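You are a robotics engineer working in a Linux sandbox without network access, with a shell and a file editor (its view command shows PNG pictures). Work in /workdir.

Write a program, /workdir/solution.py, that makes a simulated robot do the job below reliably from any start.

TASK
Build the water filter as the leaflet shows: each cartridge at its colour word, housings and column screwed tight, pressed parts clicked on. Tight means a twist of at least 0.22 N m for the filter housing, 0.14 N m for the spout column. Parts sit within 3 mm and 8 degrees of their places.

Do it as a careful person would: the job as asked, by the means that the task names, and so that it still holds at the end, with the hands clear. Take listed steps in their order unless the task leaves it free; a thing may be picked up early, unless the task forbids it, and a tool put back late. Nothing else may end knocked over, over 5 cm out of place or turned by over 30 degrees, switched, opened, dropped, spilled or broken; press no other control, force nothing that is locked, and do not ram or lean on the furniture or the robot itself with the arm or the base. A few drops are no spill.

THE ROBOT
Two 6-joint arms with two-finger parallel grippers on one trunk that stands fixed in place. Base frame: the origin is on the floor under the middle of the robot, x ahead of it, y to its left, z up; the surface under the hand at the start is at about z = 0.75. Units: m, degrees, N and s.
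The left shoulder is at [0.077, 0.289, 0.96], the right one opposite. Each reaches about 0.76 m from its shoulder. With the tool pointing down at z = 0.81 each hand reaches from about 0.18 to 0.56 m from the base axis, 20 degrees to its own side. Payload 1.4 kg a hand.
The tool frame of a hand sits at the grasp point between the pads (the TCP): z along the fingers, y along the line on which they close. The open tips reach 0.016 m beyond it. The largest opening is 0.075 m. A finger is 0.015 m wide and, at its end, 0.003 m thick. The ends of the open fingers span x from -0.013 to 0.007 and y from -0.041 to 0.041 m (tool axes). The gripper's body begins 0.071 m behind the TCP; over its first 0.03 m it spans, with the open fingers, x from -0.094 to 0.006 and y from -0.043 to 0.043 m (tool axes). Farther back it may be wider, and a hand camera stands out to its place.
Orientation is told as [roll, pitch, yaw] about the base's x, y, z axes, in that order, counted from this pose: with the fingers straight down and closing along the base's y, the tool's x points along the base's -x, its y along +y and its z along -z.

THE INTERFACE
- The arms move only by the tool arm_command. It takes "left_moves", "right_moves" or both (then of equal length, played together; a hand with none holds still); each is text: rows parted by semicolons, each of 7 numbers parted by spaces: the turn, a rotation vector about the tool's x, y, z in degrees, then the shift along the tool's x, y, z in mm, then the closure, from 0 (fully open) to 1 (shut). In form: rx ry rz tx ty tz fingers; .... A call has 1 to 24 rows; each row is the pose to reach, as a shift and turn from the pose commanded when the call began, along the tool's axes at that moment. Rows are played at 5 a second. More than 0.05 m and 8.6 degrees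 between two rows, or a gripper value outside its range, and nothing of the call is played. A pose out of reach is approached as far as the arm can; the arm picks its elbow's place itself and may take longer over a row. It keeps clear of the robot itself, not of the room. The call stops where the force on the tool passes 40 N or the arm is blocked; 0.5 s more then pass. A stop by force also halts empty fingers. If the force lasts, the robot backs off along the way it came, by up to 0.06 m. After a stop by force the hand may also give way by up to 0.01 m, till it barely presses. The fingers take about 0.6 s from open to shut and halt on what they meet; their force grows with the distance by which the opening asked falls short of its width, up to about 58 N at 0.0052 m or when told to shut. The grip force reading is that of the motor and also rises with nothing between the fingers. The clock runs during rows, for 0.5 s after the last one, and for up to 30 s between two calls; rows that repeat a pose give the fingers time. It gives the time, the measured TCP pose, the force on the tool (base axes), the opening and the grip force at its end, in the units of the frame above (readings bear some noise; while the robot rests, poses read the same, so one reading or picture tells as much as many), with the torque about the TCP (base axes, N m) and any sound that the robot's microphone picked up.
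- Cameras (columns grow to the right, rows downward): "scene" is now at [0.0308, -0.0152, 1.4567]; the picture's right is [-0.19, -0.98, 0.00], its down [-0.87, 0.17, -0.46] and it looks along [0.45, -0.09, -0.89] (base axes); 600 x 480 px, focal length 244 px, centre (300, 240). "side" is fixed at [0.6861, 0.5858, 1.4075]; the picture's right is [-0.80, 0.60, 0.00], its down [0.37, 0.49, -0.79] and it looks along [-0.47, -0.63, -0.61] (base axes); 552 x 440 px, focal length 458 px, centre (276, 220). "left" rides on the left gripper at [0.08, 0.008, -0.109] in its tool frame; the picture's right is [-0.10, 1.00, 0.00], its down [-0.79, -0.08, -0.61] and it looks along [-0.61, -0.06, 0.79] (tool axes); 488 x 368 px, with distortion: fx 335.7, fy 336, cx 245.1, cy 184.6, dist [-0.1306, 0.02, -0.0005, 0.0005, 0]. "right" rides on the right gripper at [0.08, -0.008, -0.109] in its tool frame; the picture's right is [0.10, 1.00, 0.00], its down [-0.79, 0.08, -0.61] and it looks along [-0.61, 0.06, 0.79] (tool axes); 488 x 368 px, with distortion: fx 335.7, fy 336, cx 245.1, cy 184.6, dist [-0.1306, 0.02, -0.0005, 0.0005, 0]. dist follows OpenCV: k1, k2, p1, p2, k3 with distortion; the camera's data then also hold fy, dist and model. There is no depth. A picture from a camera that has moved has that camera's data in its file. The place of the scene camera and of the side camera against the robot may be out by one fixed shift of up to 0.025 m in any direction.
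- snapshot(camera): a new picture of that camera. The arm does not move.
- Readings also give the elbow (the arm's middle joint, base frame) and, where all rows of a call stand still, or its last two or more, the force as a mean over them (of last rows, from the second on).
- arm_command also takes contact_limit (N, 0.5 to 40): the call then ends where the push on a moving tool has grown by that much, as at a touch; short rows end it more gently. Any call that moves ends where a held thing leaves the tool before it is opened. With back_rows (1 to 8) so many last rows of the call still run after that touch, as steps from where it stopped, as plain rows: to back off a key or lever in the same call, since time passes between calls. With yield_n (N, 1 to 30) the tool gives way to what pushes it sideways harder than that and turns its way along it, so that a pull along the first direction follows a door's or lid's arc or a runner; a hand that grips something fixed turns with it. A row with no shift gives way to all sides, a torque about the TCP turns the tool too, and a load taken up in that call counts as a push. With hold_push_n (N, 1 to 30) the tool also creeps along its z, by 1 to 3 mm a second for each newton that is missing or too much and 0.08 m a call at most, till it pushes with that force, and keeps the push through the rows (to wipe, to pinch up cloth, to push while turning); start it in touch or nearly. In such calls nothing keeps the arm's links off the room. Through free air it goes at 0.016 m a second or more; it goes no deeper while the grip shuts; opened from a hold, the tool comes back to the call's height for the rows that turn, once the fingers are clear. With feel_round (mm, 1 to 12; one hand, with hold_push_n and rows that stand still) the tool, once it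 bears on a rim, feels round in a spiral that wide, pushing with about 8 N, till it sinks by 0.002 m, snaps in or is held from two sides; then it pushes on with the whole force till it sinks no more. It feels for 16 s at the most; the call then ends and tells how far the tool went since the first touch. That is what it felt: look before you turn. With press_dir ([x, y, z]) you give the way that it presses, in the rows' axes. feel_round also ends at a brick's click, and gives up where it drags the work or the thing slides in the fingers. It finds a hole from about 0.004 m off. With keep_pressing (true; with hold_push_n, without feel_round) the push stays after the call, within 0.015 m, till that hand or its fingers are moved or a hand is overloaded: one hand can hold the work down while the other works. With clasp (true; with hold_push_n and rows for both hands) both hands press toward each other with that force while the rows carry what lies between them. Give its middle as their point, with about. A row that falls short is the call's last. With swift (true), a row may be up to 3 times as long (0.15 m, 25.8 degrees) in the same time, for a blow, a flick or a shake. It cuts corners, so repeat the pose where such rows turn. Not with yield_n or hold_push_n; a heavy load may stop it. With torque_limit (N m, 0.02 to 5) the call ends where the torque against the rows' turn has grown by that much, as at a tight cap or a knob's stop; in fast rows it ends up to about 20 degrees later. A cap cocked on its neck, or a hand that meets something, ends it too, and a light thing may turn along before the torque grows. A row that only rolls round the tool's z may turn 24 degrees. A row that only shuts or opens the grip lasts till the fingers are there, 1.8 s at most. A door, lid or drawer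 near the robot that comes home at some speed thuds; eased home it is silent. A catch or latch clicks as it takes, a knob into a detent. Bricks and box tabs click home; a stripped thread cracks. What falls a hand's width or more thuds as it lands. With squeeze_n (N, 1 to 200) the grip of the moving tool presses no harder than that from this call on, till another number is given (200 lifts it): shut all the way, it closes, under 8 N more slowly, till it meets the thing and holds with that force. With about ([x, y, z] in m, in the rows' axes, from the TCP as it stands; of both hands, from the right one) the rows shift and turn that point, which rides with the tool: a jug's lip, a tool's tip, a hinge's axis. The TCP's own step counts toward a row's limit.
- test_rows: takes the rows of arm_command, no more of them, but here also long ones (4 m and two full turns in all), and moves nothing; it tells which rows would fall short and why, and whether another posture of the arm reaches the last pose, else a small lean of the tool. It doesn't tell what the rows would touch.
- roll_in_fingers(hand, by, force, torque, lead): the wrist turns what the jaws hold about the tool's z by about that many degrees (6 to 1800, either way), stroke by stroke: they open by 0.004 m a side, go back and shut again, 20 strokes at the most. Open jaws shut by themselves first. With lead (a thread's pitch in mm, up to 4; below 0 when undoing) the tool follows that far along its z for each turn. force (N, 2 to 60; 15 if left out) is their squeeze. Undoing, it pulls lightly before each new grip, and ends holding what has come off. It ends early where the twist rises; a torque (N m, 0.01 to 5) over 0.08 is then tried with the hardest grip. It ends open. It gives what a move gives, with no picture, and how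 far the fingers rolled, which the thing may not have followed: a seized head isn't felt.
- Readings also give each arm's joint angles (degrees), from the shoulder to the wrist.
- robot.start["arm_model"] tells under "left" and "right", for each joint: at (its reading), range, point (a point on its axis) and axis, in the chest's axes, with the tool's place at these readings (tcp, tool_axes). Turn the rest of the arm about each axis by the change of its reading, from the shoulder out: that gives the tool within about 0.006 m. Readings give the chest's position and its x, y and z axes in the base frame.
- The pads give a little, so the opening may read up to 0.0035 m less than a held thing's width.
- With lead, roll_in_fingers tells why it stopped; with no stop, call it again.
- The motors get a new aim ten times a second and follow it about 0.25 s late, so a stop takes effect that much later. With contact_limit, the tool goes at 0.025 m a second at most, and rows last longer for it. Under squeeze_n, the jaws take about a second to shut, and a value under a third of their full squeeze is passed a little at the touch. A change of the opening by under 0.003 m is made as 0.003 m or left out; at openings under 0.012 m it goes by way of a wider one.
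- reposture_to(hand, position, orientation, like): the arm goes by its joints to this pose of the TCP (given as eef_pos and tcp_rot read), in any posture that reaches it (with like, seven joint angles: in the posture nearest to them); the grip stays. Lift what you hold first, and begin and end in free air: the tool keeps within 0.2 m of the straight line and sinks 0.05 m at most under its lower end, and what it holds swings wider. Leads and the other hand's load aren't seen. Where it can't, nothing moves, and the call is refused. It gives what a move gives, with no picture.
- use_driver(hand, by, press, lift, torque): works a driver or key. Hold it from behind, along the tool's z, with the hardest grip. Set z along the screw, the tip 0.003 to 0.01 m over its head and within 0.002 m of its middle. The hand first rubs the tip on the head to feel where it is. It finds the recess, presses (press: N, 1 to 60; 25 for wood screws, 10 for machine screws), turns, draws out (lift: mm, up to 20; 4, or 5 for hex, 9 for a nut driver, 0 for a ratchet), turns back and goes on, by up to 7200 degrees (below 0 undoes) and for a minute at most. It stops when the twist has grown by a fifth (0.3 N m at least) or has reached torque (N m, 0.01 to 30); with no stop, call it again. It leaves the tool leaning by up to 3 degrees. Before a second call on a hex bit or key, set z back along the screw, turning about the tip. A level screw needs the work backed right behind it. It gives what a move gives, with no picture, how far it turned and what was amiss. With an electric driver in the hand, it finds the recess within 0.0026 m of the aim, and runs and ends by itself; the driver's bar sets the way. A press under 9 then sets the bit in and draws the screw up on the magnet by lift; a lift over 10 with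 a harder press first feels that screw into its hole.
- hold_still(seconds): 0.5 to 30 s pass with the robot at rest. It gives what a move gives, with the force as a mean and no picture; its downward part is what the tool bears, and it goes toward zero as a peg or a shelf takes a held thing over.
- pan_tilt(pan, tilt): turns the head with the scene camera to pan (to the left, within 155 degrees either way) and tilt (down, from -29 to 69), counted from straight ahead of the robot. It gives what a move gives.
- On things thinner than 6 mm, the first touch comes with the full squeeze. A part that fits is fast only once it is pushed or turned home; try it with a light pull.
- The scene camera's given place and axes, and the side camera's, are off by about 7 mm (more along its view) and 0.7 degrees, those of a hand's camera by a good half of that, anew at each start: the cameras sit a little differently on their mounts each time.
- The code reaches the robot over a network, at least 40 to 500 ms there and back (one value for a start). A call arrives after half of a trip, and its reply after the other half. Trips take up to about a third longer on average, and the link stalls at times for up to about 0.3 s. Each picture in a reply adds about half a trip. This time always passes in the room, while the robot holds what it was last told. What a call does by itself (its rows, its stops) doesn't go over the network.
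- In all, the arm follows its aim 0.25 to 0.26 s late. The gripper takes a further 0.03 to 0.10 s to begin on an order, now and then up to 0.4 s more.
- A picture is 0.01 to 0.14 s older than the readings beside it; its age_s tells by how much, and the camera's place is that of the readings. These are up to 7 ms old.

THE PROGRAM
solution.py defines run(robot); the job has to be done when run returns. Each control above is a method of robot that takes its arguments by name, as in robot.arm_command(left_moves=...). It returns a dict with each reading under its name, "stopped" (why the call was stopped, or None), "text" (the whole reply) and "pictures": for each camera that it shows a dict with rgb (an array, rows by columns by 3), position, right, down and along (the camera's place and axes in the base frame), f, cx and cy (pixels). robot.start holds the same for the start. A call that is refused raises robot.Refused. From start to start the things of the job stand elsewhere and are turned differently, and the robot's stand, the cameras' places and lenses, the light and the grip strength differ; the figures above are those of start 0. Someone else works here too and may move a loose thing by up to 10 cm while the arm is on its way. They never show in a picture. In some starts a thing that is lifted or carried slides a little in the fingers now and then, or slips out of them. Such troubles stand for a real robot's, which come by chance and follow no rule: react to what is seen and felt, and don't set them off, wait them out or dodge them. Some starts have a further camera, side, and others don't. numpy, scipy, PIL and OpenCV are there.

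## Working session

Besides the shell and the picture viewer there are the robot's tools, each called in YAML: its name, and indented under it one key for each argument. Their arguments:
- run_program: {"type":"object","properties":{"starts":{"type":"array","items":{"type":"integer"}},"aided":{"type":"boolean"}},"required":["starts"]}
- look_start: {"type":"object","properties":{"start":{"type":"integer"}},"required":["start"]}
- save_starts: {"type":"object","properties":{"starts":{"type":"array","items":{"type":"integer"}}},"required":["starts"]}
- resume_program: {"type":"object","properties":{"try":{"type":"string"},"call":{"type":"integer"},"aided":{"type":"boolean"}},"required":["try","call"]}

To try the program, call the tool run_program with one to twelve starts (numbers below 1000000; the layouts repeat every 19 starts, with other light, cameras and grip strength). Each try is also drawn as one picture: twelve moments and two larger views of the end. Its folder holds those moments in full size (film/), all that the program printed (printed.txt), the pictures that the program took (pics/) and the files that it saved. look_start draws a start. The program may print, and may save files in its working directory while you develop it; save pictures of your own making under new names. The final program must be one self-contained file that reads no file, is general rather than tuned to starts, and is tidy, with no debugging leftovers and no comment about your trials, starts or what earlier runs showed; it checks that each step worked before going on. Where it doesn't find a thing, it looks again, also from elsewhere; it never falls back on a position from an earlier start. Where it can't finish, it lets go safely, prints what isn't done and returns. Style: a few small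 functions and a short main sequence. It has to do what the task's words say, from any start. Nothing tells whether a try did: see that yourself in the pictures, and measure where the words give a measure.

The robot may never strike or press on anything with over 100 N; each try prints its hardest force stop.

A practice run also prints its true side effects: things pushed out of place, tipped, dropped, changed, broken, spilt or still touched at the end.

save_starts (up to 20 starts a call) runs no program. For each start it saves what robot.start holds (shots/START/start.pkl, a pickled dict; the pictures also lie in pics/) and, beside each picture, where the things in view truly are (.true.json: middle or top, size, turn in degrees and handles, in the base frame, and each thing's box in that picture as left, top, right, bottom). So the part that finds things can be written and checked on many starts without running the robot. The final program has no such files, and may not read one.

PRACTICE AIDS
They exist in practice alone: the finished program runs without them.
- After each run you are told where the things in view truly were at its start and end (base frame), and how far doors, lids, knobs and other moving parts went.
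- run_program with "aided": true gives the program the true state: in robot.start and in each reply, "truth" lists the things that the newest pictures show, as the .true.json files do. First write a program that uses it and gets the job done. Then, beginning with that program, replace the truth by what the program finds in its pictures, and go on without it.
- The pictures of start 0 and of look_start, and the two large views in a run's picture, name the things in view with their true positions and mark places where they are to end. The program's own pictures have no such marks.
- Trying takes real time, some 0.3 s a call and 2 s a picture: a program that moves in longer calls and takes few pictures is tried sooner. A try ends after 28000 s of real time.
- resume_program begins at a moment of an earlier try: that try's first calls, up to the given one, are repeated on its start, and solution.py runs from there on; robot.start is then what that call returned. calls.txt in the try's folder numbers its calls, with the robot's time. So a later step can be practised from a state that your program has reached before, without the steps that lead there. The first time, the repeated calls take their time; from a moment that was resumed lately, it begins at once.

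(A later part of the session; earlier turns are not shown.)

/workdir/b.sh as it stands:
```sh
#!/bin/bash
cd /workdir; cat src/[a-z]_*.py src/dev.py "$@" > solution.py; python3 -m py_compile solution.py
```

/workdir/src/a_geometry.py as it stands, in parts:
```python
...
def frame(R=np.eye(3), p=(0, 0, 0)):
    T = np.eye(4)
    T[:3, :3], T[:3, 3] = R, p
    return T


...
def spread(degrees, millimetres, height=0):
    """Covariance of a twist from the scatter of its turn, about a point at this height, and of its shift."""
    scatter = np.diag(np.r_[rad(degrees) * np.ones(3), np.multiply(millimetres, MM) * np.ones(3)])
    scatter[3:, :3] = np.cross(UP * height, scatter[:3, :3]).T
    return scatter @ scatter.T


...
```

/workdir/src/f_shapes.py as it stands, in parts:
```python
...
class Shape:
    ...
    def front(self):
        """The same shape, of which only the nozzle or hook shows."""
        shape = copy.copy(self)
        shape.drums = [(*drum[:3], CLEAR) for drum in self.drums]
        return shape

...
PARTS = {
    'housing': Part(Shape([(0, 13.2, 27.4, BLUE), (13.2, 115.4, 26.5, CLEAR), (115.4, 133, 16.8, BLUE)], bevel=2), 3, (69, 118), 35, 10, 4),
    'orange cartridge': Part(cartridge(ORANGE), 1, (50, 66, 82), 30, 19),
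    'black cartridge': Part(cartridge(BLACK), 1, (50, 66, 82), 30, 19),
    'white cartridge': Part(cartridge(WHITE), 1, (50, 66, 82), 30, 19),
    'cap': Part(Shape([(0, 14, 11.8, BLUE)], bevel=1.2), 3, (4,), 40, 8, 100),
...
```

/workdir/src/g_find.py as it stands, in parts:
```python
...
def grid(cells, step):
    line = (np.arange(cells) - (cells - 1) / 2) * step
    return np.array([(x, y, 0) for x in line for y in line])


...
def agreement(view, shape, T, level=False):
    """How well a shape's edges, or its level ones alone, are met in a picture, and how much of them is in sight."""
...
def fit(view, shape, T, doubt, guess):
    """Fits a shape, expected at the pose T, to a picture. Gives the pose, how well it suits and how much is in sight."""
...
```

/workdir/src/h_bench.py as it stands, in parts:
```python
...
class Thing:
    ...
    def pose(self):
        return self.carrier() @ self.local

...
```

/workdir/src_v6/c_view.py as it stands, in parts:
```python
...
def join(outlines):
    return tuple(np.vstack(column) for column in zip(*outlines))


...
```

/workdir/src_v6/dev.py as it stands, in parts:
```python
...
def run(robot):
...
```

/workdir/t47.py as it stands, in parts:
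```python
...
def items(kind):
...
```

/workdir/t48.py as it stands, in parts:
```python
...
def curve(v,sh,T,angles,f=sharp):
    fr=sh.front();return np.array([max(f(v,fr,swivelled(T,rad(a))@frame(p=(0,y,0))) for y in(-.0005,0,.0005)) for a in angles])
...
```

```bash
cd /workdir && cat src/a_geometry.py src/c_view.py src/d_rig.py; cut -c1-200 src/b_words.py
```

```text
"""Builds the three-stage water filter with both arms, guided by the hand cameras."""
import base64
import contextlib
import copy
import functools
import itertools
import zlib
from collections import namedtuple

import cv2
import numpy as np
from numpy import radians as rad
from numpy.linalg import inv, norm
from scipy.spatial.transform import Rotation

MM = .001
UP = np.array([0., 0, 1])
TABLE = .75


# ---------------------------------------------------------------- frames and kinematics

def turn(axis, angle):
    """Rotation matrix about a coordinate axis."""
    i, j = (axis + 1) % 3, (axis + 2) % 3
    R = np.eye(3)
    R[i, i] = R[j, j] = np.cos(angle)
    R[j, i], R[i, j] = np.sin(angle), -np.sin(angle)
    return R


def frame(R=np.eye(3), p=(0, 0, 0)):
    T = np.eye(4)
    T[:3, :3], T[:3, 3] = R, p
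    return T


def flat(x, y, z, yaw=0):
    """An upright frame."""
    return frame(turn(2, yaw), (x, y, z))


def raised(T, height):
    return frame(p=UP * height) @ T


def heading(T):
    return np.arctan2(T[1, 0], T[0, 0])


def swivelled(T, angle):
    """The pose T, turned about the upright through it."""
    return frame(turn(2, angle) @ T[:3, :3], T[:3, 3])


def twist(x):
    return frame(cv2.Rodrigues(np.array(x[:3], float))[0], x[3:6])


def untwist(T):
    return np.r_[Rotation.from_matrix(T[:3, :3]).as_rotvec(), T[:3, 3]]


def differ(A, B, millimetres, degrees):
    x = untwist(inv(A) @ B)
    return norm(x[3:]) > millimetres * MM or norm(x[:3]) > rad(degrees)


def carry(T, points):
    return np.asarray(points) @ T[:3, :3].T + T[:3, 3]


def unit(v):
    return v / (norm(v, axis=-1, keepdims=True) + 1e-12)


def spread(degrees, millimetres, height=0):
    """Covariance of a twist from the scatter of its turn, about a point at this height, and of its shift."""
    scatter = np.diag(np.r_[rad(degrees) * np.ones(3), np.multiply(millimetres, MM) * np.ones(3)])
    scatter[3:, :3] = np.cross(UP * height, scatter[:3, :3]).T
    return scatter @ scatter.T


DOWN = np.diag([-1., 1, -1])
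UPPER_ARM, FOREARM, WRIST, PALM = .264, np.array([.245, 0, .06]), .074, np.array([.044, 0, .1663])
LOW, HIGH = rad([-140, -85, -62, -85, -84, -114]), rad([140, 115, 82, 85, 84, 114])


def tool(point, pitch=0, yaw=0):
    """Tool pose with the fingers leaning forward from straight down by pitch, toward the heading yaw (degrees)."""
    return frame(turn(2, rad(yaw)) @ turn(1, -rad(pitch)) @ DOWN, point)


def forward(q):
    """Tool pose, seen from the arm's first joint."""
    swing = turn(2, q[0])
    wrist = swing @ turn(1, q[1] + q[2] + q[3])
    R = wrist @ turn(2, q[4]) @ turn(0, q[5]) @ turn(1, np.pi / 2)
    arm = [.02, 0, 0] + turn(1, q[1])[:, 2] * UPPER_ARM + turn(1, q[1] + q[2]) @ FOREARM
    return frame(R, swing @ arm + wrist[:, 0] * WRIST + R @ PALM)


def inverse(T):
    w = T[:3, 3] - T[:3, :3] @ PALM
    swing = np.arctan2(w[1], w[0])
    z = turn(2, -swing) @ T[:3, 2]
    pitch, yaw = np.arctan2(-z[2], z[0]), np.arcsin(z[1])
    out, up, fore = norm(w[:2]) - .02 - WRIST * np.cos(pitch), w[2] + WRIST * np.sin(pitch), norm(FOREARM)
    bend = np.arccos(np.clip((out ** 2 + up ** 2 - UPPER_ARM ** 2 - fore ** 2) / (2 * UPPER_ARM * fore), -1, 1))
    shoulder = np.arctan2(out, up) - np.arctan2(fore * np.sin(bend), UPPER_ARM + fore * np.cos(bend))
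    elbow = bend - np.arctan2(FOREARM[0], FOREARM[2])
    roll = (turn(2, swing) @ turn(1, pitch) @ turn(2, yaw)).T @ T[:3, :3] @ turn(1, -np.pi / 2)
    return np.array([swing, shoulder, elbow, pitch - shoulder - elbow, yaw, np.arctan2(roll[2, 1], roll[1, 1])])


# ---------------------------------------------------------------- clearance

def block(a, b, radius, extra=0):
    """An obstacle: all that lies within the radius of the line from a to b, seen from above, up to the line's top."""
    return [*a[:2], *b[:2], radius, max(a[2], b[2]) + extra]


def clearance(T, balls, blocks):
    """The least gap between balls (x, y, z, radius), given in the frame T, and these obstacles."""
    points, blocks = carry(T, balls[:, :3])[:, None], np.asarray(blocks)
    offset, line = points[..., :2] - blocks[:, :2], blocks[:, 2:4] - blocks[:, :2]
    offset = offset - line * np.clip((offset * line).sum(2) / ((line ** 2).sum(1) + 1e-9), 0, 1)[..., None]
    aside, above = np.sqrt((offset ** 2).sum(2)) - blocks[:, 4], points[..., 2] - blocks[:, 5]
    gaps = np.where((aside > 0) & (above > 0), np.sqrt(aside ** 2 + above ** 2), np.maximum(aside, above))
    return (gaps - balls[:, 3:]).min()


@functools.cache
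def gripper_balls(width):
    """Balls in the tool frame that fill the fingers, the gripper's body, the wrist and the camera."""
    balls = []
    for z in 14.5, 8, 0, -8, -17, -28, -40, -52, -62:
        near, far, r = (np.interp(-z, (-16, 17, 52, 62), row) for row in ((6.5, 9, 12, 12), (-6, -29, -54, -85), (1.5, 3, 9.5, 9.5)))
        balls += [(x, side * (width / MM / 2 + r), z, r) for x in np.linspace(near - r, far + r, 3) for side in (-1, 1)]
    balls += [(x, side * (width / MM / 2 + 8), -61, 9) for x in (-57, -88) for side in (-1, 1)]
    balls += [(x, y, z, 14) for x in (-82, -43, -6) for y in (-34, -12, 12, 34) for z in (-79, -110)]
    balls += [(-44, 0, z, 38) for z in (-140, -175, -210)] + [(x, 0, -120, 8) for x in (20, 40, 60)]
    return np.array(balls + [(90, y, -121, 18) for y in (-8, 8)]) * MM


TRUNK = [block((0, -.4, .861), (0, .4, .861), .163)] + [block((.05, y, .95), (.05, y, .95), .06) for y in (-.3, .3)]


def behind_trunk(eye, points):
    """Whether the front edge of the trunk's slab hides these points from the eye."""
    edge, way = [.168, 0, .861] - eye, points - eye
    return (edge[0] > 0) & (edge[0] * way[..., 2] < edge[2] * way[..., 0])

# ---------------------------------------------------------------- pictures

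class View:
    """A hand camera's picture, the pose it was taken from and, for each pixel, how far out nothing is in the way."""

    def __init__(self, picture, pose):
        self.rgb = cv2.GaussianBlur(picture['rgb'].astype(np.float32), (0, 0), .6)
        self.grey = np.log(self.rgb.mean(2) + 15)
        self.focal, self.centre = ([float(picture[key]) for key in keys] for keys in (('f', 'fy'), ('cx', 'cy')))
        self.lens = [float(k) for k in picture['dist'][:2]]
        self.pose, self.maps, self.gripper = pose, {}, []
        self.mask()

    def project(self, points, T=np.eye(4), shifts=None):
        """Pixels of points that are given in the frame T; with shifts of that frame, a row for each."""
        seen = np.moveaxis(carry(inv(self.pose) @ T, points), -1, 0)
        if shifts is not None:
            seen = np.add(seen[:, None], (shifts @ self.pose[:3, :3]).T[..., None], dtype=np.float32)
        x, y = np.clip(seen[:2] / np.maximum(seen[2], MM), -3, 3)
        r2 = x * x + y * y
        bulge = 1 + r2 * (self.lens[0] + self.lens[1] * r2)
        return np.stack([v * bulge * f + c for v, f, c in zip((x, y), self.focal, self.centre)], -1)

    def range(self, points):
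        return np.hypot(points[..., 0] - self.pose[0, 3], points[..., 1] - self.pose[1, 3])

    def mask(self, bodies=()):
        """Takes the gripper and these convex bodies, given by their corners, as all that is in the way."""
        self.free = np.full(self.grey.shape, 9, np.float32)
        covers = [(self.range(corners).min() + 2 * MM, self.project(corners)) for corners in bodies
                  if carry(inv(self.pose), corners)[:, 2].min() > .01]
        for reach, pixels in sorted(covers, key=lambda cover: -cover[0]) + [(0, pixels) for pixels in self.gripper]:
            hull = cv2.convexHull(pixels.round().astype(np.int32))
            cv2.fillConvexPoly(self.free, hull, float(reach))
            cv2.polylines(self.free, [hull], True, float(reach), 6)

    def sight(self, points, T=np.eye(4), shifts=None):
        """Pixels of these points, and which of them are in sight."""
        pixels = self.project(points, T, shifts)
        places = carry(T, points) if shifts is None else (T[:3, 3] + shifts)[:, None]
        free = sample(self.free, pixels, cv2.INTER_NEAREST, cv2.BORDER_CONSTANT) > self.range(places)
        return pixels, free & ~behind_trunk(self.pose[:3, 3], places)

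    def normals(self, outline, T):
        """The way out across each point of an outline, in the picture."""
        points, along, outward, _ = outline
        pixels = self.project(points, T)
        normal = unit(self.project(points + along * 1e-4, T) - pixels)[:, ::-1] * [1, -1]
        return normal * np.sign(((self.project(points + outward * 1e-4, T) - pixels) * normal).sum(1, keepdims=True))

    def lettering(self, T, half, step):
        """The fine detail round the origin of T's plane, seen square on, and where that is in sight."""
        u, v = np.meshgrid(*(np.arange(-round(h / step), round(h / step) + 1) * step for h in half))
        pixels, seen = self.sight(np.dstack([u, v, 0 * u]), T)
        patch = sample(self.grey, pixels)
        return patch - cv2.GaussianBlur(patch, (0, 0), 3 * MM / step), seen

    def edges(self, outline, T, reach):
        """Seeks each point of an outline across its edge. Gives the pixel, the normal there and the contrast."""
        (pixels, seen), normal, cue = self.sight(outline[0], T), self.normals(outline, T), outline[3]
        steps = np.arange(-reach - 1, reach + 1.1, .25)
        profile = sample(self.rgb, pixels[:, None] + steps[:, None] * normal[:, None], cv2.INTER_CUBIC)
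        change = (profile[:, 6:] - profile[:, :-6]) / (profile.mean((1, 2), keepdims=True) + 15)
        rise = np.where(cue.any(1)[:, None], (change * cue[:, None]).sum(2), norm(change, axis=2))
        best = (rise * (1 - .3 * (steps[3:-3] / reach) ** 2)).argmax(1)
        rows = np.arange(len(best))
        for _ in range(3):
            best = np.clip(best, 1, rise.shape[1] - 2)
            best += np.stack([rise[rows, best + k] for k in (-1, 0, 1)]).argmax(0) - 1
        found = pixels + steps[best + 3, None] * normal
        inside = (best > 0) & (best < rise.shape[1] - 1)
        return found, normal, np.where(seen, np.maximum(rise[rows, best], 0) * inside, np.nan)


def sample(image, pixels, mode=cv2.INTER_LINEAR, border=cv2.BORDER_REPLICATE):
    grid = np.asarray(pixels, np.float32).reshape(-1, pixels.shape[-2], 2)
    return cv2.remap(image, grid, None, mode, borderMode=border).reshape(pixels.shape[:-1] + image.shape[2:])


def circle(centre, radius, cue, count=36):
    """Outline of a level circle: points, tangents, outward directions and the change of colour going outward."""
    angle = np.arange(count) * 2 * np.pi / count
    out = np.c_[np.cos(angle), np.sin(angle), 0 * angle]
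    return centre + radius * out, out[:, [1, 0, 2]] * [-1, 1, 0], out, np.ones((count, 3)) * cue


def join(outlines):
    return tuple(np.vstack(column) for column in zip(*outlines))


def adjust(view, T, doubt, match, reaches, guess=None):
    """Fits the pose T of a thing to what match() finds of it in the picture, within the covariance doubt.
    Gives the twist that corrects T, its covariance and the last misses in pixels."""
    x, prior = untwist(inv(T) @ (T if guess is None else guess)), inv(doubt)
    for reach in reaches:
        points, pixels, normals, weights = match(T @ twist(x), reach)

        def miss(x):
            return ((view.project(points, T @ twist(x)) - pixels) * normals).sum(1)

        for scale in np.linspace(max(reach / 2, .5), max(reach / 6, .5), 4):
            misses = miss(x)
            J = np.array([(miss(x + d * 1e-6) - misses) / 1e-6 for d in np.eye(6)])
            weighted = J * weights / (scale ** 2 + misses ** 2)
            left = inv(prior + weighted @ J.T)
            x = x - left @ (prior @ x + weighted @ misses)
    return x, left, miss(x)


def edge_matches(view, outline, T, reach):
    pixels, normals, contrast = view.edges(outline, T, reach)
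    good = contrast > .05
    return outline[0][good], pixels[good], normals[good], np.minimum(contrast[good] / .3, 1) * .5


def peak(scores):
    """Height and place, finer than a cell, of the highest score."""
    y, x = np.unravel_index(scores[1:-1, 1:-1].argmax(), np.subtract(scores.shape, 2))
    near = scores[y:y + 3, x:x + 3]
    shift = [(a - c) / min(2 * (a + c - 2 * b), -1e-6) for a, b, c in (near[1], near[:, 1])]
    return near[1, 1], np.array([x + 1, y + 1]) + np.clip(shift, -1, 1)


def read_labels(view, base, reach):
    """The place and the pixel of each word that is read within reach of its place on the base."""
    found = []
    for place, word in zip(LABELS, WORDS):
        rows, columns = word.shape
        patch, seen = view.lettering(base @ frame(p=place), np.array([columns - 1, rows - 1]) * MM / 8 + reach, MM / 4)
        score, at = peak(cv2.matchTemplate(patch, word, cv2.TM_CCOEFF_NORMED))
        x, y = at.round().astype(int)
        if score > (.65 if reach > 6 * MM else .72) and seen[y:y + rows, x:x + columns][6:-6, 6:-6].mean() > .9:
            shift = (at - np.subtract(patch.shape, (rows, columns))[::-1] / 2) * MM / 4
            found.append((place, view.project(place + [*shift, 0], base)))
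    return found


def seek_base(view, headings):
    """Searches a whole picture for the collars and the print of the base. Gives the best score and pose."""
    ray = view.pose[:3, :3] @ unit(np.array([0, -.15, 1]))
    middle = view.pose[:3, 3] + ray * (TABLE + DECK - view.pose[2, 3]) / min(ray[2], -.4)
    grain = np.random.default_rng(0).normal(0, .012, (501, 501)).astype(np.float32)

    def spun(image, degrees):
        return cv2.warpAffine(image, cv2.getRotationMatrix2D((250, 250), degrees, 1), image.shape)

    def likeness(patch, template):
        template = cv2.GaussianBlur(template.astype(np.float32), (0, 0), .8)
        scores = cv2.matchTemplate(patch + grain, template - cv2.GaussianBlur(template, (0, 0), 3), cv2.TM_CCOEFF_NORMED)
        scores = np.pad(np.maximum(scores - .25, 0), [(n // 2, (n - 1) // 2) for n in template.shape])
        return cv2.GaussianBlur(cv2.dilate(scores, np.ones((9, 9))), (0, 0), 3)

    deck, rims = (np.multiply(*view.lettering(flat(*middle[:2], TABLE + z), (.25, .25), MM)) for z in (DECK, .043))
    radius = norm(np.mgrid[-27:28, -27:28], axis=0)
    socket = likeness(rims, np.interp(radius, (19.5, 20.5, 22.5, 23.5), (0, 1, 1, .5)))
    port = likeness(rims, np.interp(radius[14:-14, 14:-14], (6.5, 7.5, 10, 11), (0, 1, 1, .6)))
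    words = [np.pad(cv2.resize(word, None, fx=.25, fy=.25, interpolation=cv2.INTER_AREA), 3) for word in WORDS]
    best = (-1, None)
    for degrees in headings:
        maps = [likeness(spun(deck, degrees), word) * share for word, share in zip(words, (1, 1, 1, .5, .5))]
        maps += [spun(socket, degrees)] * 3 + [spun(port, degrees)] * 2
        total = sum(cv2.warpAffine(m, np.c_[np.eye(2), -place[:2] / MM], m.shape)
                    for m, place in zip(maps, [*LABELS, *HOLES]))
        score, at = peak(total)
        if score > best[0]:
            best = score, flat(*middle[:2], TABLE, rad(degrees)) @ flat(*(at - 250) * MM, 0)
    return best


# ---------------------------------------------------------------- calibration

BRIGHTER = unit(np.ones(3))


def finger_outline():
    """The silhouette of the open fingers in the tool frame."""
    lines = []
    for side in (-1, 1):
        outer = [(7.4 - .08 * z, side * (37.5 + thick), z) for z, thick in ((10, 3), (4, 3.5), (-3, 4.2), (-10, 4.9))]
        inner = [(x, side * 37.5, z) for x, z in ((-10, 8.5), (-15, 2.5), (-21, -5.5), (-26, -13))]
        for line, out in ((outer, side), (inner, -side)):
            lines.append((np.array(line) * MM, unit(np.gradient(line, axis=0)), np.tile([0, out, 0], (4, 1))))
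        tip = [(6.3, side * y, 13.7) for y in (38.8, 39, 39.2)]
        lines.append((np.array(tip) * MM, np.tile([0, 1, 0], (3, 1)), np.tile([1, 0, 1], (3, 1))))
    return join([(*line, np.tile(BRIGHTER, (len(line[0]), 1))) for line in lines])


def gripper_pieces(width):
    """Corners, in the tool frame, of the convex pieces of the gripper that its camera sees."""
    def ring(side, z, near, far, thick):
        return [(x, side * (width / MM / 2 + y), z) for x in (near, far) for y in (0, thick)]

    rings = (14, 6.5, -6, 3), (-17, 9, -29, 6), (-52, 12, -54, 19), (-75, 12, -60, 24)
    pieces = [ring(side, *a) + ring(side, *b) for side in (-1, 1) for a, b in zip(rings, rings[1:])]
    pieces.append([(x, y, z) for x in (6, -60) for y in (-75, 75) for z in (-66.5, -80)])
    return np.array(pieces) * MM


def collar(hole):
    """The height and the inner and outer radius of the collar round a socket or a port."""
    return np.array((14, 20, 23) if hole[1] > 0 else (11.2, 6.9, 10.5)) * MM


RIMS = join([circle(hole + UP * collar(hole)[0], radius, cue, 36 if radius > 15 * MM else 18)
             for hole in HOLES for radius, cue in zip(collar(hole)[1:], (BRIGHTER, -BRIGHTER))])


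class Rig:
    """Kalman filter for what the readings do not tell: for each arm the errors of its joints, of its root and of
    its camera's mount and a little play, and the place of the filter's base."""

    ARM = {'left': slice(0, 24), 'right': slice(24, 48)}
    ROOT = {'left': flat(.06, .3, .96), 'right': flat(.06, -.3, .96)}
    PLAY = np.diag(spread(.12, .45))

    def __init__(self):
        self.forget()

    def forget(self):
        arm = np.r_[rad([1, 1.2, 1.2, 2, 2, 2]) ** 2, np.diag(spread(.6, 8)), np.diag(spread(.5, (4, 3, 5))), self.PLAY]
        self.x = np.zeros(51)
        self.P = np.diag(np.r_[arm, arm, .01, .01, .1])
        self.found = False
        for side in self.ARM:
            q = self.joints(side, tool((.35, self.ROOT[side][1, 3] / 2, .87), 10))
            self.pin(lambda x: self.tool(side, q, x)[:3, 3], 4 * MM)

    def tool(self, side, q, x=None):
        errors = (self.x if x is None else x)[self.ARM[side]]
        return self.ROOT[side] @ twist(errors[6:12]) @ forward(q + errors[:6]) @ twist(errors[18:])

    def joints(self, side, T):
        errors = self.x[self.ARM[side]]
        return inverse(inv(self.ROOT[side] @ twist(errors[6:12])) @ T @ inv(twist(errors[18:]))) - errors[:6]

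    def mount(self, hand, x=None):
        return hand.mount @ twist((self.x if x is None else x)[self.ARM[hand.side]][12:18])

    def camera(self, hand, x=None):
        return self.tool(hand.side, hand.q, x) @ self.mount(hand, x)

    def base(self, x=None):
        x, y, yaw = (self.x if x is None else x)[48:]
        return flat(x, y, TABLE, yaw)

    def loosen_base(self, millimetres, degrees):
        self.P[48:, 48:] += np.diag(np.diag(spread(degrees, millimetres))[[3, 4, 2]])

    def pin(self, figures, scatter=0):
        """Takes it as known, within this scatter, that these figures of the state have the values they now have."""
        H = np.array([(figures(self.x + d * 1e-6) - figures(self.x)) / 1e-6 for d in np.eye(len(self.x))]).T
        self.P -= self.P @ H.T @ inv(H @ self.P @ H.T + np.eye(len(H)) * scatter ** 2) @ H @ self.P

    def observe(self, view, sight, match, reaches, accept, guess=None):
        """Updates the state from a thing whose pose in the camera's frame is sight(state)."""
        x = self.x
        for reaches in reaches, reaches[-1:]:
            seen = sight(x)
            H = np.array([untwist(inv(seen) @ sight(x + d * 1e-6)) / 1e-6 for d in np.eye(len(x))]).T
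            expected, doubt = view.pose @ seen @ twist(H @ (self.x - x)), H @ self.P @ H.T
            change, left, misses = adjust(view, expected, doubt, match, reaches, guess)
            if not accept(misses) or change @ inv(doubt) @ change > 50:
                return False
            gain = self.P @ H.T @ inv(doubt)
            x, guess = self.x + gain @ change, expected @ twist(change)
        self.x, self.P = x, self.P - gain @ (doubt - left) @ gain.T
        return True

    def see_fingers(self, hand, view):
        outline = finger_outline()
        return self.observe(view, lambda x: inv(self.mount(hand, x)),
                            lambda T, reach: edge_matches(view, outline, T, reach), (16, 8, 4, 2),
                            lambda misses: (abs(misses) < 1.5).sum() >= len(outline[0]) - 1)

    def see_base(self, view, reaches=(8, 4, 2), guess=None):
        """Fits the base by its labels and its collars. True if it was seen well."""
        hand, labels = view.hand, []
        play = slice(self.ARM[hand.side].stop - 6, self.ARM[hand.side].stop)
        self.x[play] = self.P[play] = self.P[:, play] = 0
        self.P[play, play] = np.diag(self.PLAY)

        def match(T, reach):
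            labels[:] = read_labels(view, T, (reach + 1) * MM)
            found = [([place, place], [pixel, pixel], np.eye(2), [3, 3]) for place, pixel in labels]
            if reach < 6 or not found:
                found.append(edge_matches(view, RIMS, T, reach))
            return tuple(np.concatenate(column) for column in zip(*found))

        def accept(misses):
            close = abs(misses) < .7
            return (all(abs(misses[:2 * len(labels)]) < 1.5) and len(labels) + close.sum() / 25 > 2
                    and (labels or guess is None and close.mean() > .6))

        done = self.observe(view, lambda x: inv(self.camera(hand, x)) @ self.base(x), match, reaches, accept, guess)
        view.pose = self.camera(hand)
        self.found |= done
        return done

    def find_base(self, view):
        """Seeks the base in a picture whose tilt is in doubt. True if it was found; else also gives the likeliest place."""
        pose, known, best = view.pose, self.found, (0, None)
        headings = np.degrees(self.x[50]) + np.arange(-10, 11, 5) if known else range(0, 360, 5)
        for tilt in (0, 3, -3, 6, -6, 9, -9)[:7 if known else 3]:
            view.pose = tilted = pose @ frame(turn(0, rad(tilt)))
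            score, base = seek_base(view, headings)
            view.pose, best = pose, max(best, (score, base), key=lambda found: found[0])
            if not known:
                self.x[48:] = *base[:2, 3], heading(base)
            if score > 1.3 and self.see_base(view, (12, 5, 3, 2), pose @ inv(tilted) @ base):
                return True, self.base()
        return False, best[1]


# ---------------------------------------------------------------- the base and its print

DECK = 30 * MM
SOCKETS = [np.array([x, 26, 30]) * MM for x in (-82, 0, 82)]
INLET, OUTLET, PIN = (np.array([x, -38, 30]) * MM for x in (-41, 41, 100))
HOLES = [*SOCKETS, INLET, OUTLET]
LABELS = np.array([(-82, -11, 30), (0, -11, 30), (82, -11, 30), (-16, -42, 30), (16, -42, 30)]) * MM
# "1 WHITE", "2 BLACK", "3 ORANGE", "IN" and "OUT" as one strip of bits, four to the millimetre.
PRINT = (
    'c-pO2JC5T<5UoZ7+YXHF)WJaQBTP7f!1ht*2oow0L<$oq^aTv~DCS@ShdzRPuz^z=8<++Nw%@DfN2Ar+UXL3>0csXs{a#g3<X@b7ik*0oy|_jyaY'
    ';gBd-1Iu#Px0zn{#dqg+R1Y=bR)`gpUwD0l`sN3eyo$#jX73v!yr?4pzlc)G%#n-%<FSc@H}lJ`^D;>K-CMh0pbt7jb~_BSlsL#0X)D<B8+>id)Q'
    'CMbLL^!gyLOn&s9JQHY4F;k>7CP?6ZeJ{0jvPchKSh)^=MV?+Na9EGJBla{3Imhcr-6+@CsM7JXD<>q=4QHp*so#m{ATD^CZSv}t@A$X0WeN|7xf'
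    'DPj~7CwAJ3PtqEY7G5cJ&B6gEQo8c_lxOUdNzFGW6gjg0}hYfApY1L0MZAzwfBwbDj@a&KJM{ID)$6Mn^wgLQtkp2w;qaL!Sqf{TLOLC*_H4%tR?'
    'Cb5?a9b2;GgEqvn7(QY23h`hJ9?+jvS+kv+k(ghvS1*3eEKJnGPE$iug9^{gX@loU)RQ#e(ou;=-ASbggDsKY~rI@|@kaswZC@9Cp^OtP`hP<;G|'
    'U_NAJ&p@z&V1NyHSzPzJfagaQub8I5kVxl4LTR#JslM>tuk5>Mj5C@lsrbZZofF#orNI;b^HzH{MrZ}LtG9UWj+x+~nfa3<7eSnUnI;Vprg%i|u0'
    '`s`dCo+>7@4C;oRDe^fR?0aEz1lLgnke(B(Rm>`oQah4qILq#SYI*4+>$b5R5J4Nwd$N&(s<*xPI>25<{(miLG^njrul2hofeMeKQ(NiV>O+sKZ!'
    '%L<u&m_Pe(?j%)5X2sYdoFkm~xZ`nAA8lDcfAj4r>v1C~%UQ>p>j(yRv;xC-VP5Z^RYx0HD+c0#kdO^&;;_^WI6%!uF!@wH(2Jzb#JTx5%t3Do>&'
    'G1Ar5yzH1Diwx>*vs)Rq#hqn`wDTGQl1ZVC9ytiDcP~iTh88!%#J4p{9BrRq~nK3A3em^rLN1IZx_qT**eYcObc+(B?j0Kxx+kE-HBxXV_*ow!u@'
    'vYCiclho`=_IEZcz*xv6p5X+aiVvDYvqrlnQdIWC^%X4%q=NPFfikJmcPFKgFR+jV(nPjXXbbkE_p=QII(HY}n4!IM3n>^U)o&k*$sH)(f2&#;U0'
    'oy;>s6JD2=9+iqf{QgHEo=_S41Td3cX!?PscQjp*xPhimG<|#|djw!f{=cKk-?QT>8pl=1U7SS4-ybtCZPo5MGX})=(=aEyjM8ytfPUhTaN?J;#x'
    '&27QcM+PtUyT-Bd3!3=+>`<FX&WRI(2w8$TKN*u-d5uMK!gnZ<z2F?P@x%je(**Y44HiB)7>6J@sQ%n)T~a$<<E`Q$D(`nl{kozFJq6?|SWmd7AJ'
    '86$YvQ^SZHau6$V0fx0kk-W=<YFhji9fvfSmf6Coo#i1vo')
WORDS = np.unpackbits(np.frombuffer(zlib.decompress(base64.b85decode(PRINT)), np.uint8))[:597 * 41].reshape(-1, 41).T
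WORDS = np.split(cv2.GaussianBlur(-WORDS.astype(np.float32), (0, 0), 2), [161, 322, 483, 532], axis=1)
```

```bash
cd /workdir && cat t34.py | head -30; cat > t49.py <<'E'
from t48 import *
V=list(items('elbow'));A=np.arange(-24,24.1,1);sh=PARTS['elbow'].shape
for v in V:
    v.T=max((fit(v,sh.core,v.T,spread((1,1,.1),(2,2,2)),frame(p=s)@v.T) for s in grid(3,.003)),key=lambda f:f[1])[0]
    c=curve(v,sh,v.T,A);d=norm(v.pose[:3,3]-v.T[:3,3])
    print(v.run[-3:],v.n,'d%.2f'%d,'best %3d %.2f'%(A[c.argmax()],c.max()),'next %.2f'%c[abs(A-A[c.argmax()])>5].max(),''.join('%d'%min(9,x*12) for x in c),'%.2f'%agreement(v,sh.front(),v.T)[1])
E
./b.sh; time python3 t49.py; time python3 t48.py
```

```text
from off import *
# elbow data set: views with a fitted elbow and its true heading
def data(runs,kind='elbow'):
    out=[]
    for run in runs:
        L=load(run);byaw=None
        for l in L:
            if l[0]!='snap': continue
            d=l[3];b=[t for t in d['truth'] if t['name']=='filter base'];byaw=b[0]['yaw'] if b else byaw
            f=[f for f in d.get('fits',[]) if f[0]==kind];t=[t for t in d['truth'] if kind in t['name'] and 'column' not in t['name']]
            if not f or not t or f[0][3]<.3: continue
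            v=mkview(l);v.pose=f[0][4];T=f[0][2]
            yaw=rad(t[0]['yaw']-90-byaw)+d['x'][50]
            v.held=abs(norm(v.tool[:3,3]-T[:3,3]))<.04;v.run=run;v.T0=f[0][1];v.T=T;v.Tt=frame(p=T[:3,3])@flat(0,0,0,yaw-heading(T))@frame(T[:3,:3]);out.append(v)
    return out
RUNS=[os.path.basename(d) for d in sorted(glob.glob('runs/028_*'))]+['025_start97','025_start100']
if __name__=='__main__':
    V=data(RUNS);print(len(V));ims=[]
    for v in V[int(sys.argv[1])::int(sys.argv[2])][:15]:
        sh=PARTS['elbow'].shape;m=v.project(np.array([[.008,0,.022]]),v.Tt)[0];h=int(10/norm(v.pose[:3,3]-v.T[:3,3]))
        x0,y0=int(np.clip(m[0]-h,0,488-2*h)),int(np.clip(m[1]-h,0,368-2*h))
        pts=[(v.project(sh.outline(carry(inv(v.Tt),v.pose[:3,3]))[0],v.Tt),(255,255,0))]
        ims.append(label(show(v.raw,None,310/(2*h),box=(x0,y0,x0+2*h,y0+2*h),gain=260/np.percentile(v.raw,97),pts=pts)[::-1,::-1],f'{v.run[-3:]}#{v.n} %.0f'%np.degrees(heading(inv(v.Tt)@v.T))))
    tile(ims,'v/a.png',5)
100 615 d0.21 best  -2 0.82 next 0.44 3333221333332111112479999985411333222223332345555 1.00
100 618 d0.21 best  -2 0.82 next 0.50 5543333223333332113489999975421243333212233455544 1.00
100 628 d0.19 best  -4 0.57 next 0.57 3343333222222211124666666666321222234444445322334 0.15
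100 631 d0.16 best -24 0.00 next 0.00 0000000000000000000000000000000000000000000000000 0.00
100 635 d0.16 best   1 0.66 next 0.36 2222212223333333333356777776443432333344443344332 1.00
100 642 d0.17 best  -4 0.50 next 0.40 3333321110123333433466655444443300000000000000000 0.12
100 649 d0.15 best   1 0.85 next 0.51 1112222333334445566688999953223444333333233333333 0.73
100 651 d0.15 best  -1 0.77 next 0.52 4555555544345565665588899842223445332222232333322 0.73
100 674 d0.17 best  -1 0.84 next 0.47 3332222332222344456667899987554444443322333333333 1.00
102 598 d0.18 best  -1 0.79 next 0.42 2223444444423333334547899987444333323444332133333 1.00
102 601 d0.16 best   0 0.83 next 0.56 4321112333321122245445999997766544444443334443334 1.00
102 605 d0.15 best   0 0.71 next 0.56 3221122212232332233444688767566644444454553323344 1.00
102 607 d0.15 best  -1 0.74 next 0.50 2212222222221222244545888776656555554544322223322 1.00
102 620 d0.17 best   1 0.76 next 0.39 2232112333332222343359888984554322133344444443333 1.00
102 622 d0.29 best  -1 0.77 next 0.49 1111222344444544355788898887654311122222222222222 1.00
107 528 d0.18 best   1 0.74 next 0.59 2211112212233343356788888865423334443322344555434 1.00
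107 530 d0.19 best  -1 0.82 next 0.68 3333344433333344443235699998887544545543211111111 1.00
107 533 d0.17 best   0 0.74 next 0.49 5433343222234455544346788888875533333333322222222 1.00
107 538 d0.17 best   4 0.61 next 0.58 3444444323555555554445676777765545666655444444333 0.73
107 557 d0.18 best   2 0.71 next 0.56 3332222111112233333566888888866566666664443322222 1.00
107 559 d0.30 best   2 0.84 next 0.70 0011122333444443345689999999974422344444544443333 1.00
107 561 d0.33 best   2 0.81 next 0.73 2222222222222445567889999999987533234555666777766 1.00
107 563 d0.29 best   0 0.56 next 0.50 2222221122333334444456666666665644455555544555554 1.00
111 827 d0.17 best  -1 0.81 next 0.52 1111111222333333467789999953233334443323333333333 1.00
111 830 d0.15 best  -1 0.79 next 0.62 5555675555545667666789999976433232333333433333332 0.81
111 834 d0.15 best  -3 0.79 next 0.53 1212112333444455667889987853222223556655433344454 0.54
111 846 d0.17 best  -1 0.90 next 0.54 2222222223344444666899999963222333332223333322333 1.00
114 540 d0.19 best  -1 0.75 next 0.45 4433334444455445444578898885433323454444444554444 1.00
114 543 d0.16 best   0 0.87 next 0.45 4443334333344333355556999995555333354444233333333 1.00
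114 549 d0.16 best  -1 0.73 next 0.43 1233333345555444434444688775444333455433322232222 1.00
114 557 d0.20 best  -1 0.78 next 0.31 3323212222111110102357999988631001000111222332221 1.00
114 560 d0.17 best   1 0.80 next 0.39 4443321233322221102467889987530111211233344432233 1.00
114 564 d0.17 best  -2 0.80 next 0.61 3455533333445555422216999999733333322222333333333 1.00
114 566 d0.17 best  -1 0.80 next 0.57 4445544443466663211113699999863333233332233332223 1.00
114 568 d0.17 best  -2 0.80 next 0.65 4444555555444433310137999999743333334311222222333 1.00
114 596 d0.20 best  -2 0.81 next 0.62 2223222232223333210259999998722344333323333322222 1.00
114 598 d0.29 best   2 0.73 next 0.46 3333332222211110022357888888887533221111111112333 1.00
115 607 d0.18 best  -1 0.76 next 0.46 4544333333455422344478898985444554444344552333333 1.00
115 610 d0.15 best  -3 0.79 next 0.54 3444222356544445445689998866544444534555544455544 1.00
115 615 d0.15 best   2 0.64 next 0.60 2122433443444355544656777776666656667665642322222 1.00
115 617 d0.15 best  -2 0.65 next 0.61 2222333443333355543446777776666666656775323444533 1.00
115 630 d0.17 best  -2 0.73 next 0.48 2221112234433222444458888866554444233335555544455 1.00
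117 530 d0.18 best   2 0.84 next 0.43 2222113332222333444356899998876654333222211112111 1.00
117 533 d0.16 best  -1 0.84 next 0.55 3333332222222233332225799998666644333334321111011 1.00
117 537 d0.16 best   1 0.72 next 0.56 3343122211123222222444888877655666665321222222111 0.62
117 550 d0.18 best   2 0.74 next 0.31 1111111111122222222235888888544333332222222333222 1.00
129 512 d0.19 best  -2 0.69 next 0.43 2112233332232333343467888866335555544444333333443 1.00
129 515 d0.16 best -24 0.00 next 0.00 0000000000000000000000000000000000000000000000000 0.00
129 520 d0.16 best  -1 0.83 next 0.43 3332223334454333223445799996444533334444421112222 1.00
129 528 d0.21 best  -2 0.82 next 0.35 3333333333211121102489999997421233343433222222332 1.00
129 531 d0.18 best   0 0.82 next 0.35 2233222333233433312447999986322232221112223333222 1.00
129 535 d0.18 best  -2 0.82 next 0.55 5545313225666665432248999889422344332223333233332 1.00
129 557 d0.22 best   3 0.68 next 0.53 1111122223334444432246777778533223333234444433444 1.00
t97 596 d0.18 best  -1 0.76 next 0.40 2223444444433333434555899988644433333333344323333 1.00
t97 599 d0.15 best   1 0.77 next 0.41 2111333332222234334445898988544434443333232333344 1.00
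t97 603 d0.15 best  -2 0.67 next 0.47 2322222122222344445556877777455542354344344444442 1.00
t97 615 d0.17 best   2 0.77 next 0.38 2222222434333322333444898997444333322333332222222 1.00
100 658 d0.19 best  -2 0.77 next 0.59 6564221121234443321368999985312232222123333236765 0.71
100 661 d0.16 best -24 0.00 next 0.00 0000000000000000000000000000000000000000000000000 0.00
100 665 d0.16 best  13 0.48 next 0.46 2211122223333333333334555433344333345554333345544 1.00
100 671 d0.17 best   1 0.82 next 0.44 2232223434444322244445999996554355555533444323332 1.00
100 674 d0.15 best  -2 0.89 next 0.61 3333344444444443454447999986756554454544443334454 1.00
100 679 d0.15 best   2 0.77 next 0.51 2222222222222333555457888895655555555665555444244 1.00
100 691 d0.17 best   1 0.83 next 0.49 3333334444543333445579999975553233444444433233334 1.00
102 711 d0.24 best  -1 0.67 next 0.56 3433444445686556654343233 0.46
102 714 d0.18 best   0 0.63 next 0.47 2233423333257645544542244 0.77
102 718 d0.18 best  -1 0.61 next 0.36 2221323332273542213243433 0.40
102 721 d0.18 best   0 0.71 next 0.42 4332543333448388342443534 0.34
102 772 d0.23 best   4 0.63 next 0.59 4454445454467557776555555 0.76
111 949 d0.23 best   0 0.62 next 0.57 2333333333567655634433222 0.47
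111 952 d0.18 best   0 0.69 next 0.41 1211433443368735442444444 0.91
111 956 d0.18 best   0 0.57 next 0.43 2222442221246535330523354 0.62
111 959 d0.18 best  -3 0.54 next 0.53 2553544336644444336434444 0.47
111 972 d0.23 best   1 0.59 next 0.58 3444356666465746566644455 0.51
114 695 d0.24 best  -3 0.56 next 0.56 3244433246655666543333332 0.42
114 698 d0.18 best  -1 0.51 next 0.46 2233255433366455443333434 0.85
114 701 d0.18 best   0 0.57 next 0.45 2224333322556434435533334 0.66
114 704 d0.18 best   0 0.54 next 0.47 2235444444446644444454444 0.68
114 722 d0.23 best   1 0.61 next 0.59 4443445666466765666676544 0.49
115 722 d0.24 best  -2 0.66 next 0.45 2333433326775555544443323 0.56
115 725 d0.19 best   0 0.68 next 0.54 3334535433378345634433433 0.83
115 729 d0.18 best  -3 0.59 next 0.41 2243343337534431444443333 0.45
115 732 d0.18 best  -2 0.59 next 0.44 4344444436725554444333433 0.50
115 746 d0.24 best  -2 0.64 next 0.58 5554566774776645666554465 0.52
117 652 d0.23 best   1 0.67 next 0.49 2233334333237875554444444 0.45
117 655 d0.18 best   1 0.60 next 0.41 3233443444246744543442323 0.89
117 658 d0.18 best   0 0.51 next 0.36 1121322322336644320432344 0.57
117 661 d0.18 best   0 0.61 next 0.44 2334533333347334444443343 0.57
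117 673 d0.23 best   6 0.59 next 0.54 3444444555446655767655455 0.53
129 693 d0.23 best   0 0.59 next 0.53 1333334334167655655555432 0.47
129 696 d0.18 best  -4 0.66 next 0.49 4434443477464534432223223 0.95
129 699 d0.18 best   0 0.63 next 0.47 1121442221167333234513324 0.62
129 702 d0.18 best  -2 0.59 next 0.45 1233533326766333244443243 0.51
129 714 d0.23 best   1 0.57 next 0.51 3223334445246664556544455 0.59
t97 716 d0.24 best  -5 0.65 next 0.49 3333457773455444443333322 0.48
t97 719 d0.19 best  -7 0.57 next 0.50 4422665444345333332233333 1.00
t97 723 d0.19 best   3 0.55 next 0.49 5335554443335566334243433 0.54
t97 725 d0.19 best  -9 0.48 next 0.44 5345554444444455334353444 0.52
t97 735 d0.24 best  -5 0.62 next 0.50 5555677765545544444444654 0.48
100 893 d0.24 best   0 0.79 next 0.48 3333444454689756544443432 0.46
100 896 d0.18 best   0 0.66 next 0.43 2234445443467445434332443 0.85
100 901 d0.18 best   0 0.68 next 0.60 2336643433558425425764544 0.55
100 923 d0.18 best   0 0.80 next 0.69 3347854343459336344784554 0.55
100 945 d0.18 best   0 0.68 next 0.55 3346643333458435435555654 0.57
100 966 d0.18 best   0 0.72 next 0.64 3336754233348635435554554 0.55
100 987 d0.18 best   0 0.64 next 0.57 3336655244357434335553454 0.56
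100 1008 d0.18 best   0 0.69 next 0.57 3324554333348735523663444 0.58
100 1030 d0.18 best   0 0.44 next 0.37 1223333432455454322442122 0.52
real	0m16.644s
user	0m16.467s
sys	0m0.336s

real	0m9.455s
user	0m9.437s
sys	0m0.204s
```

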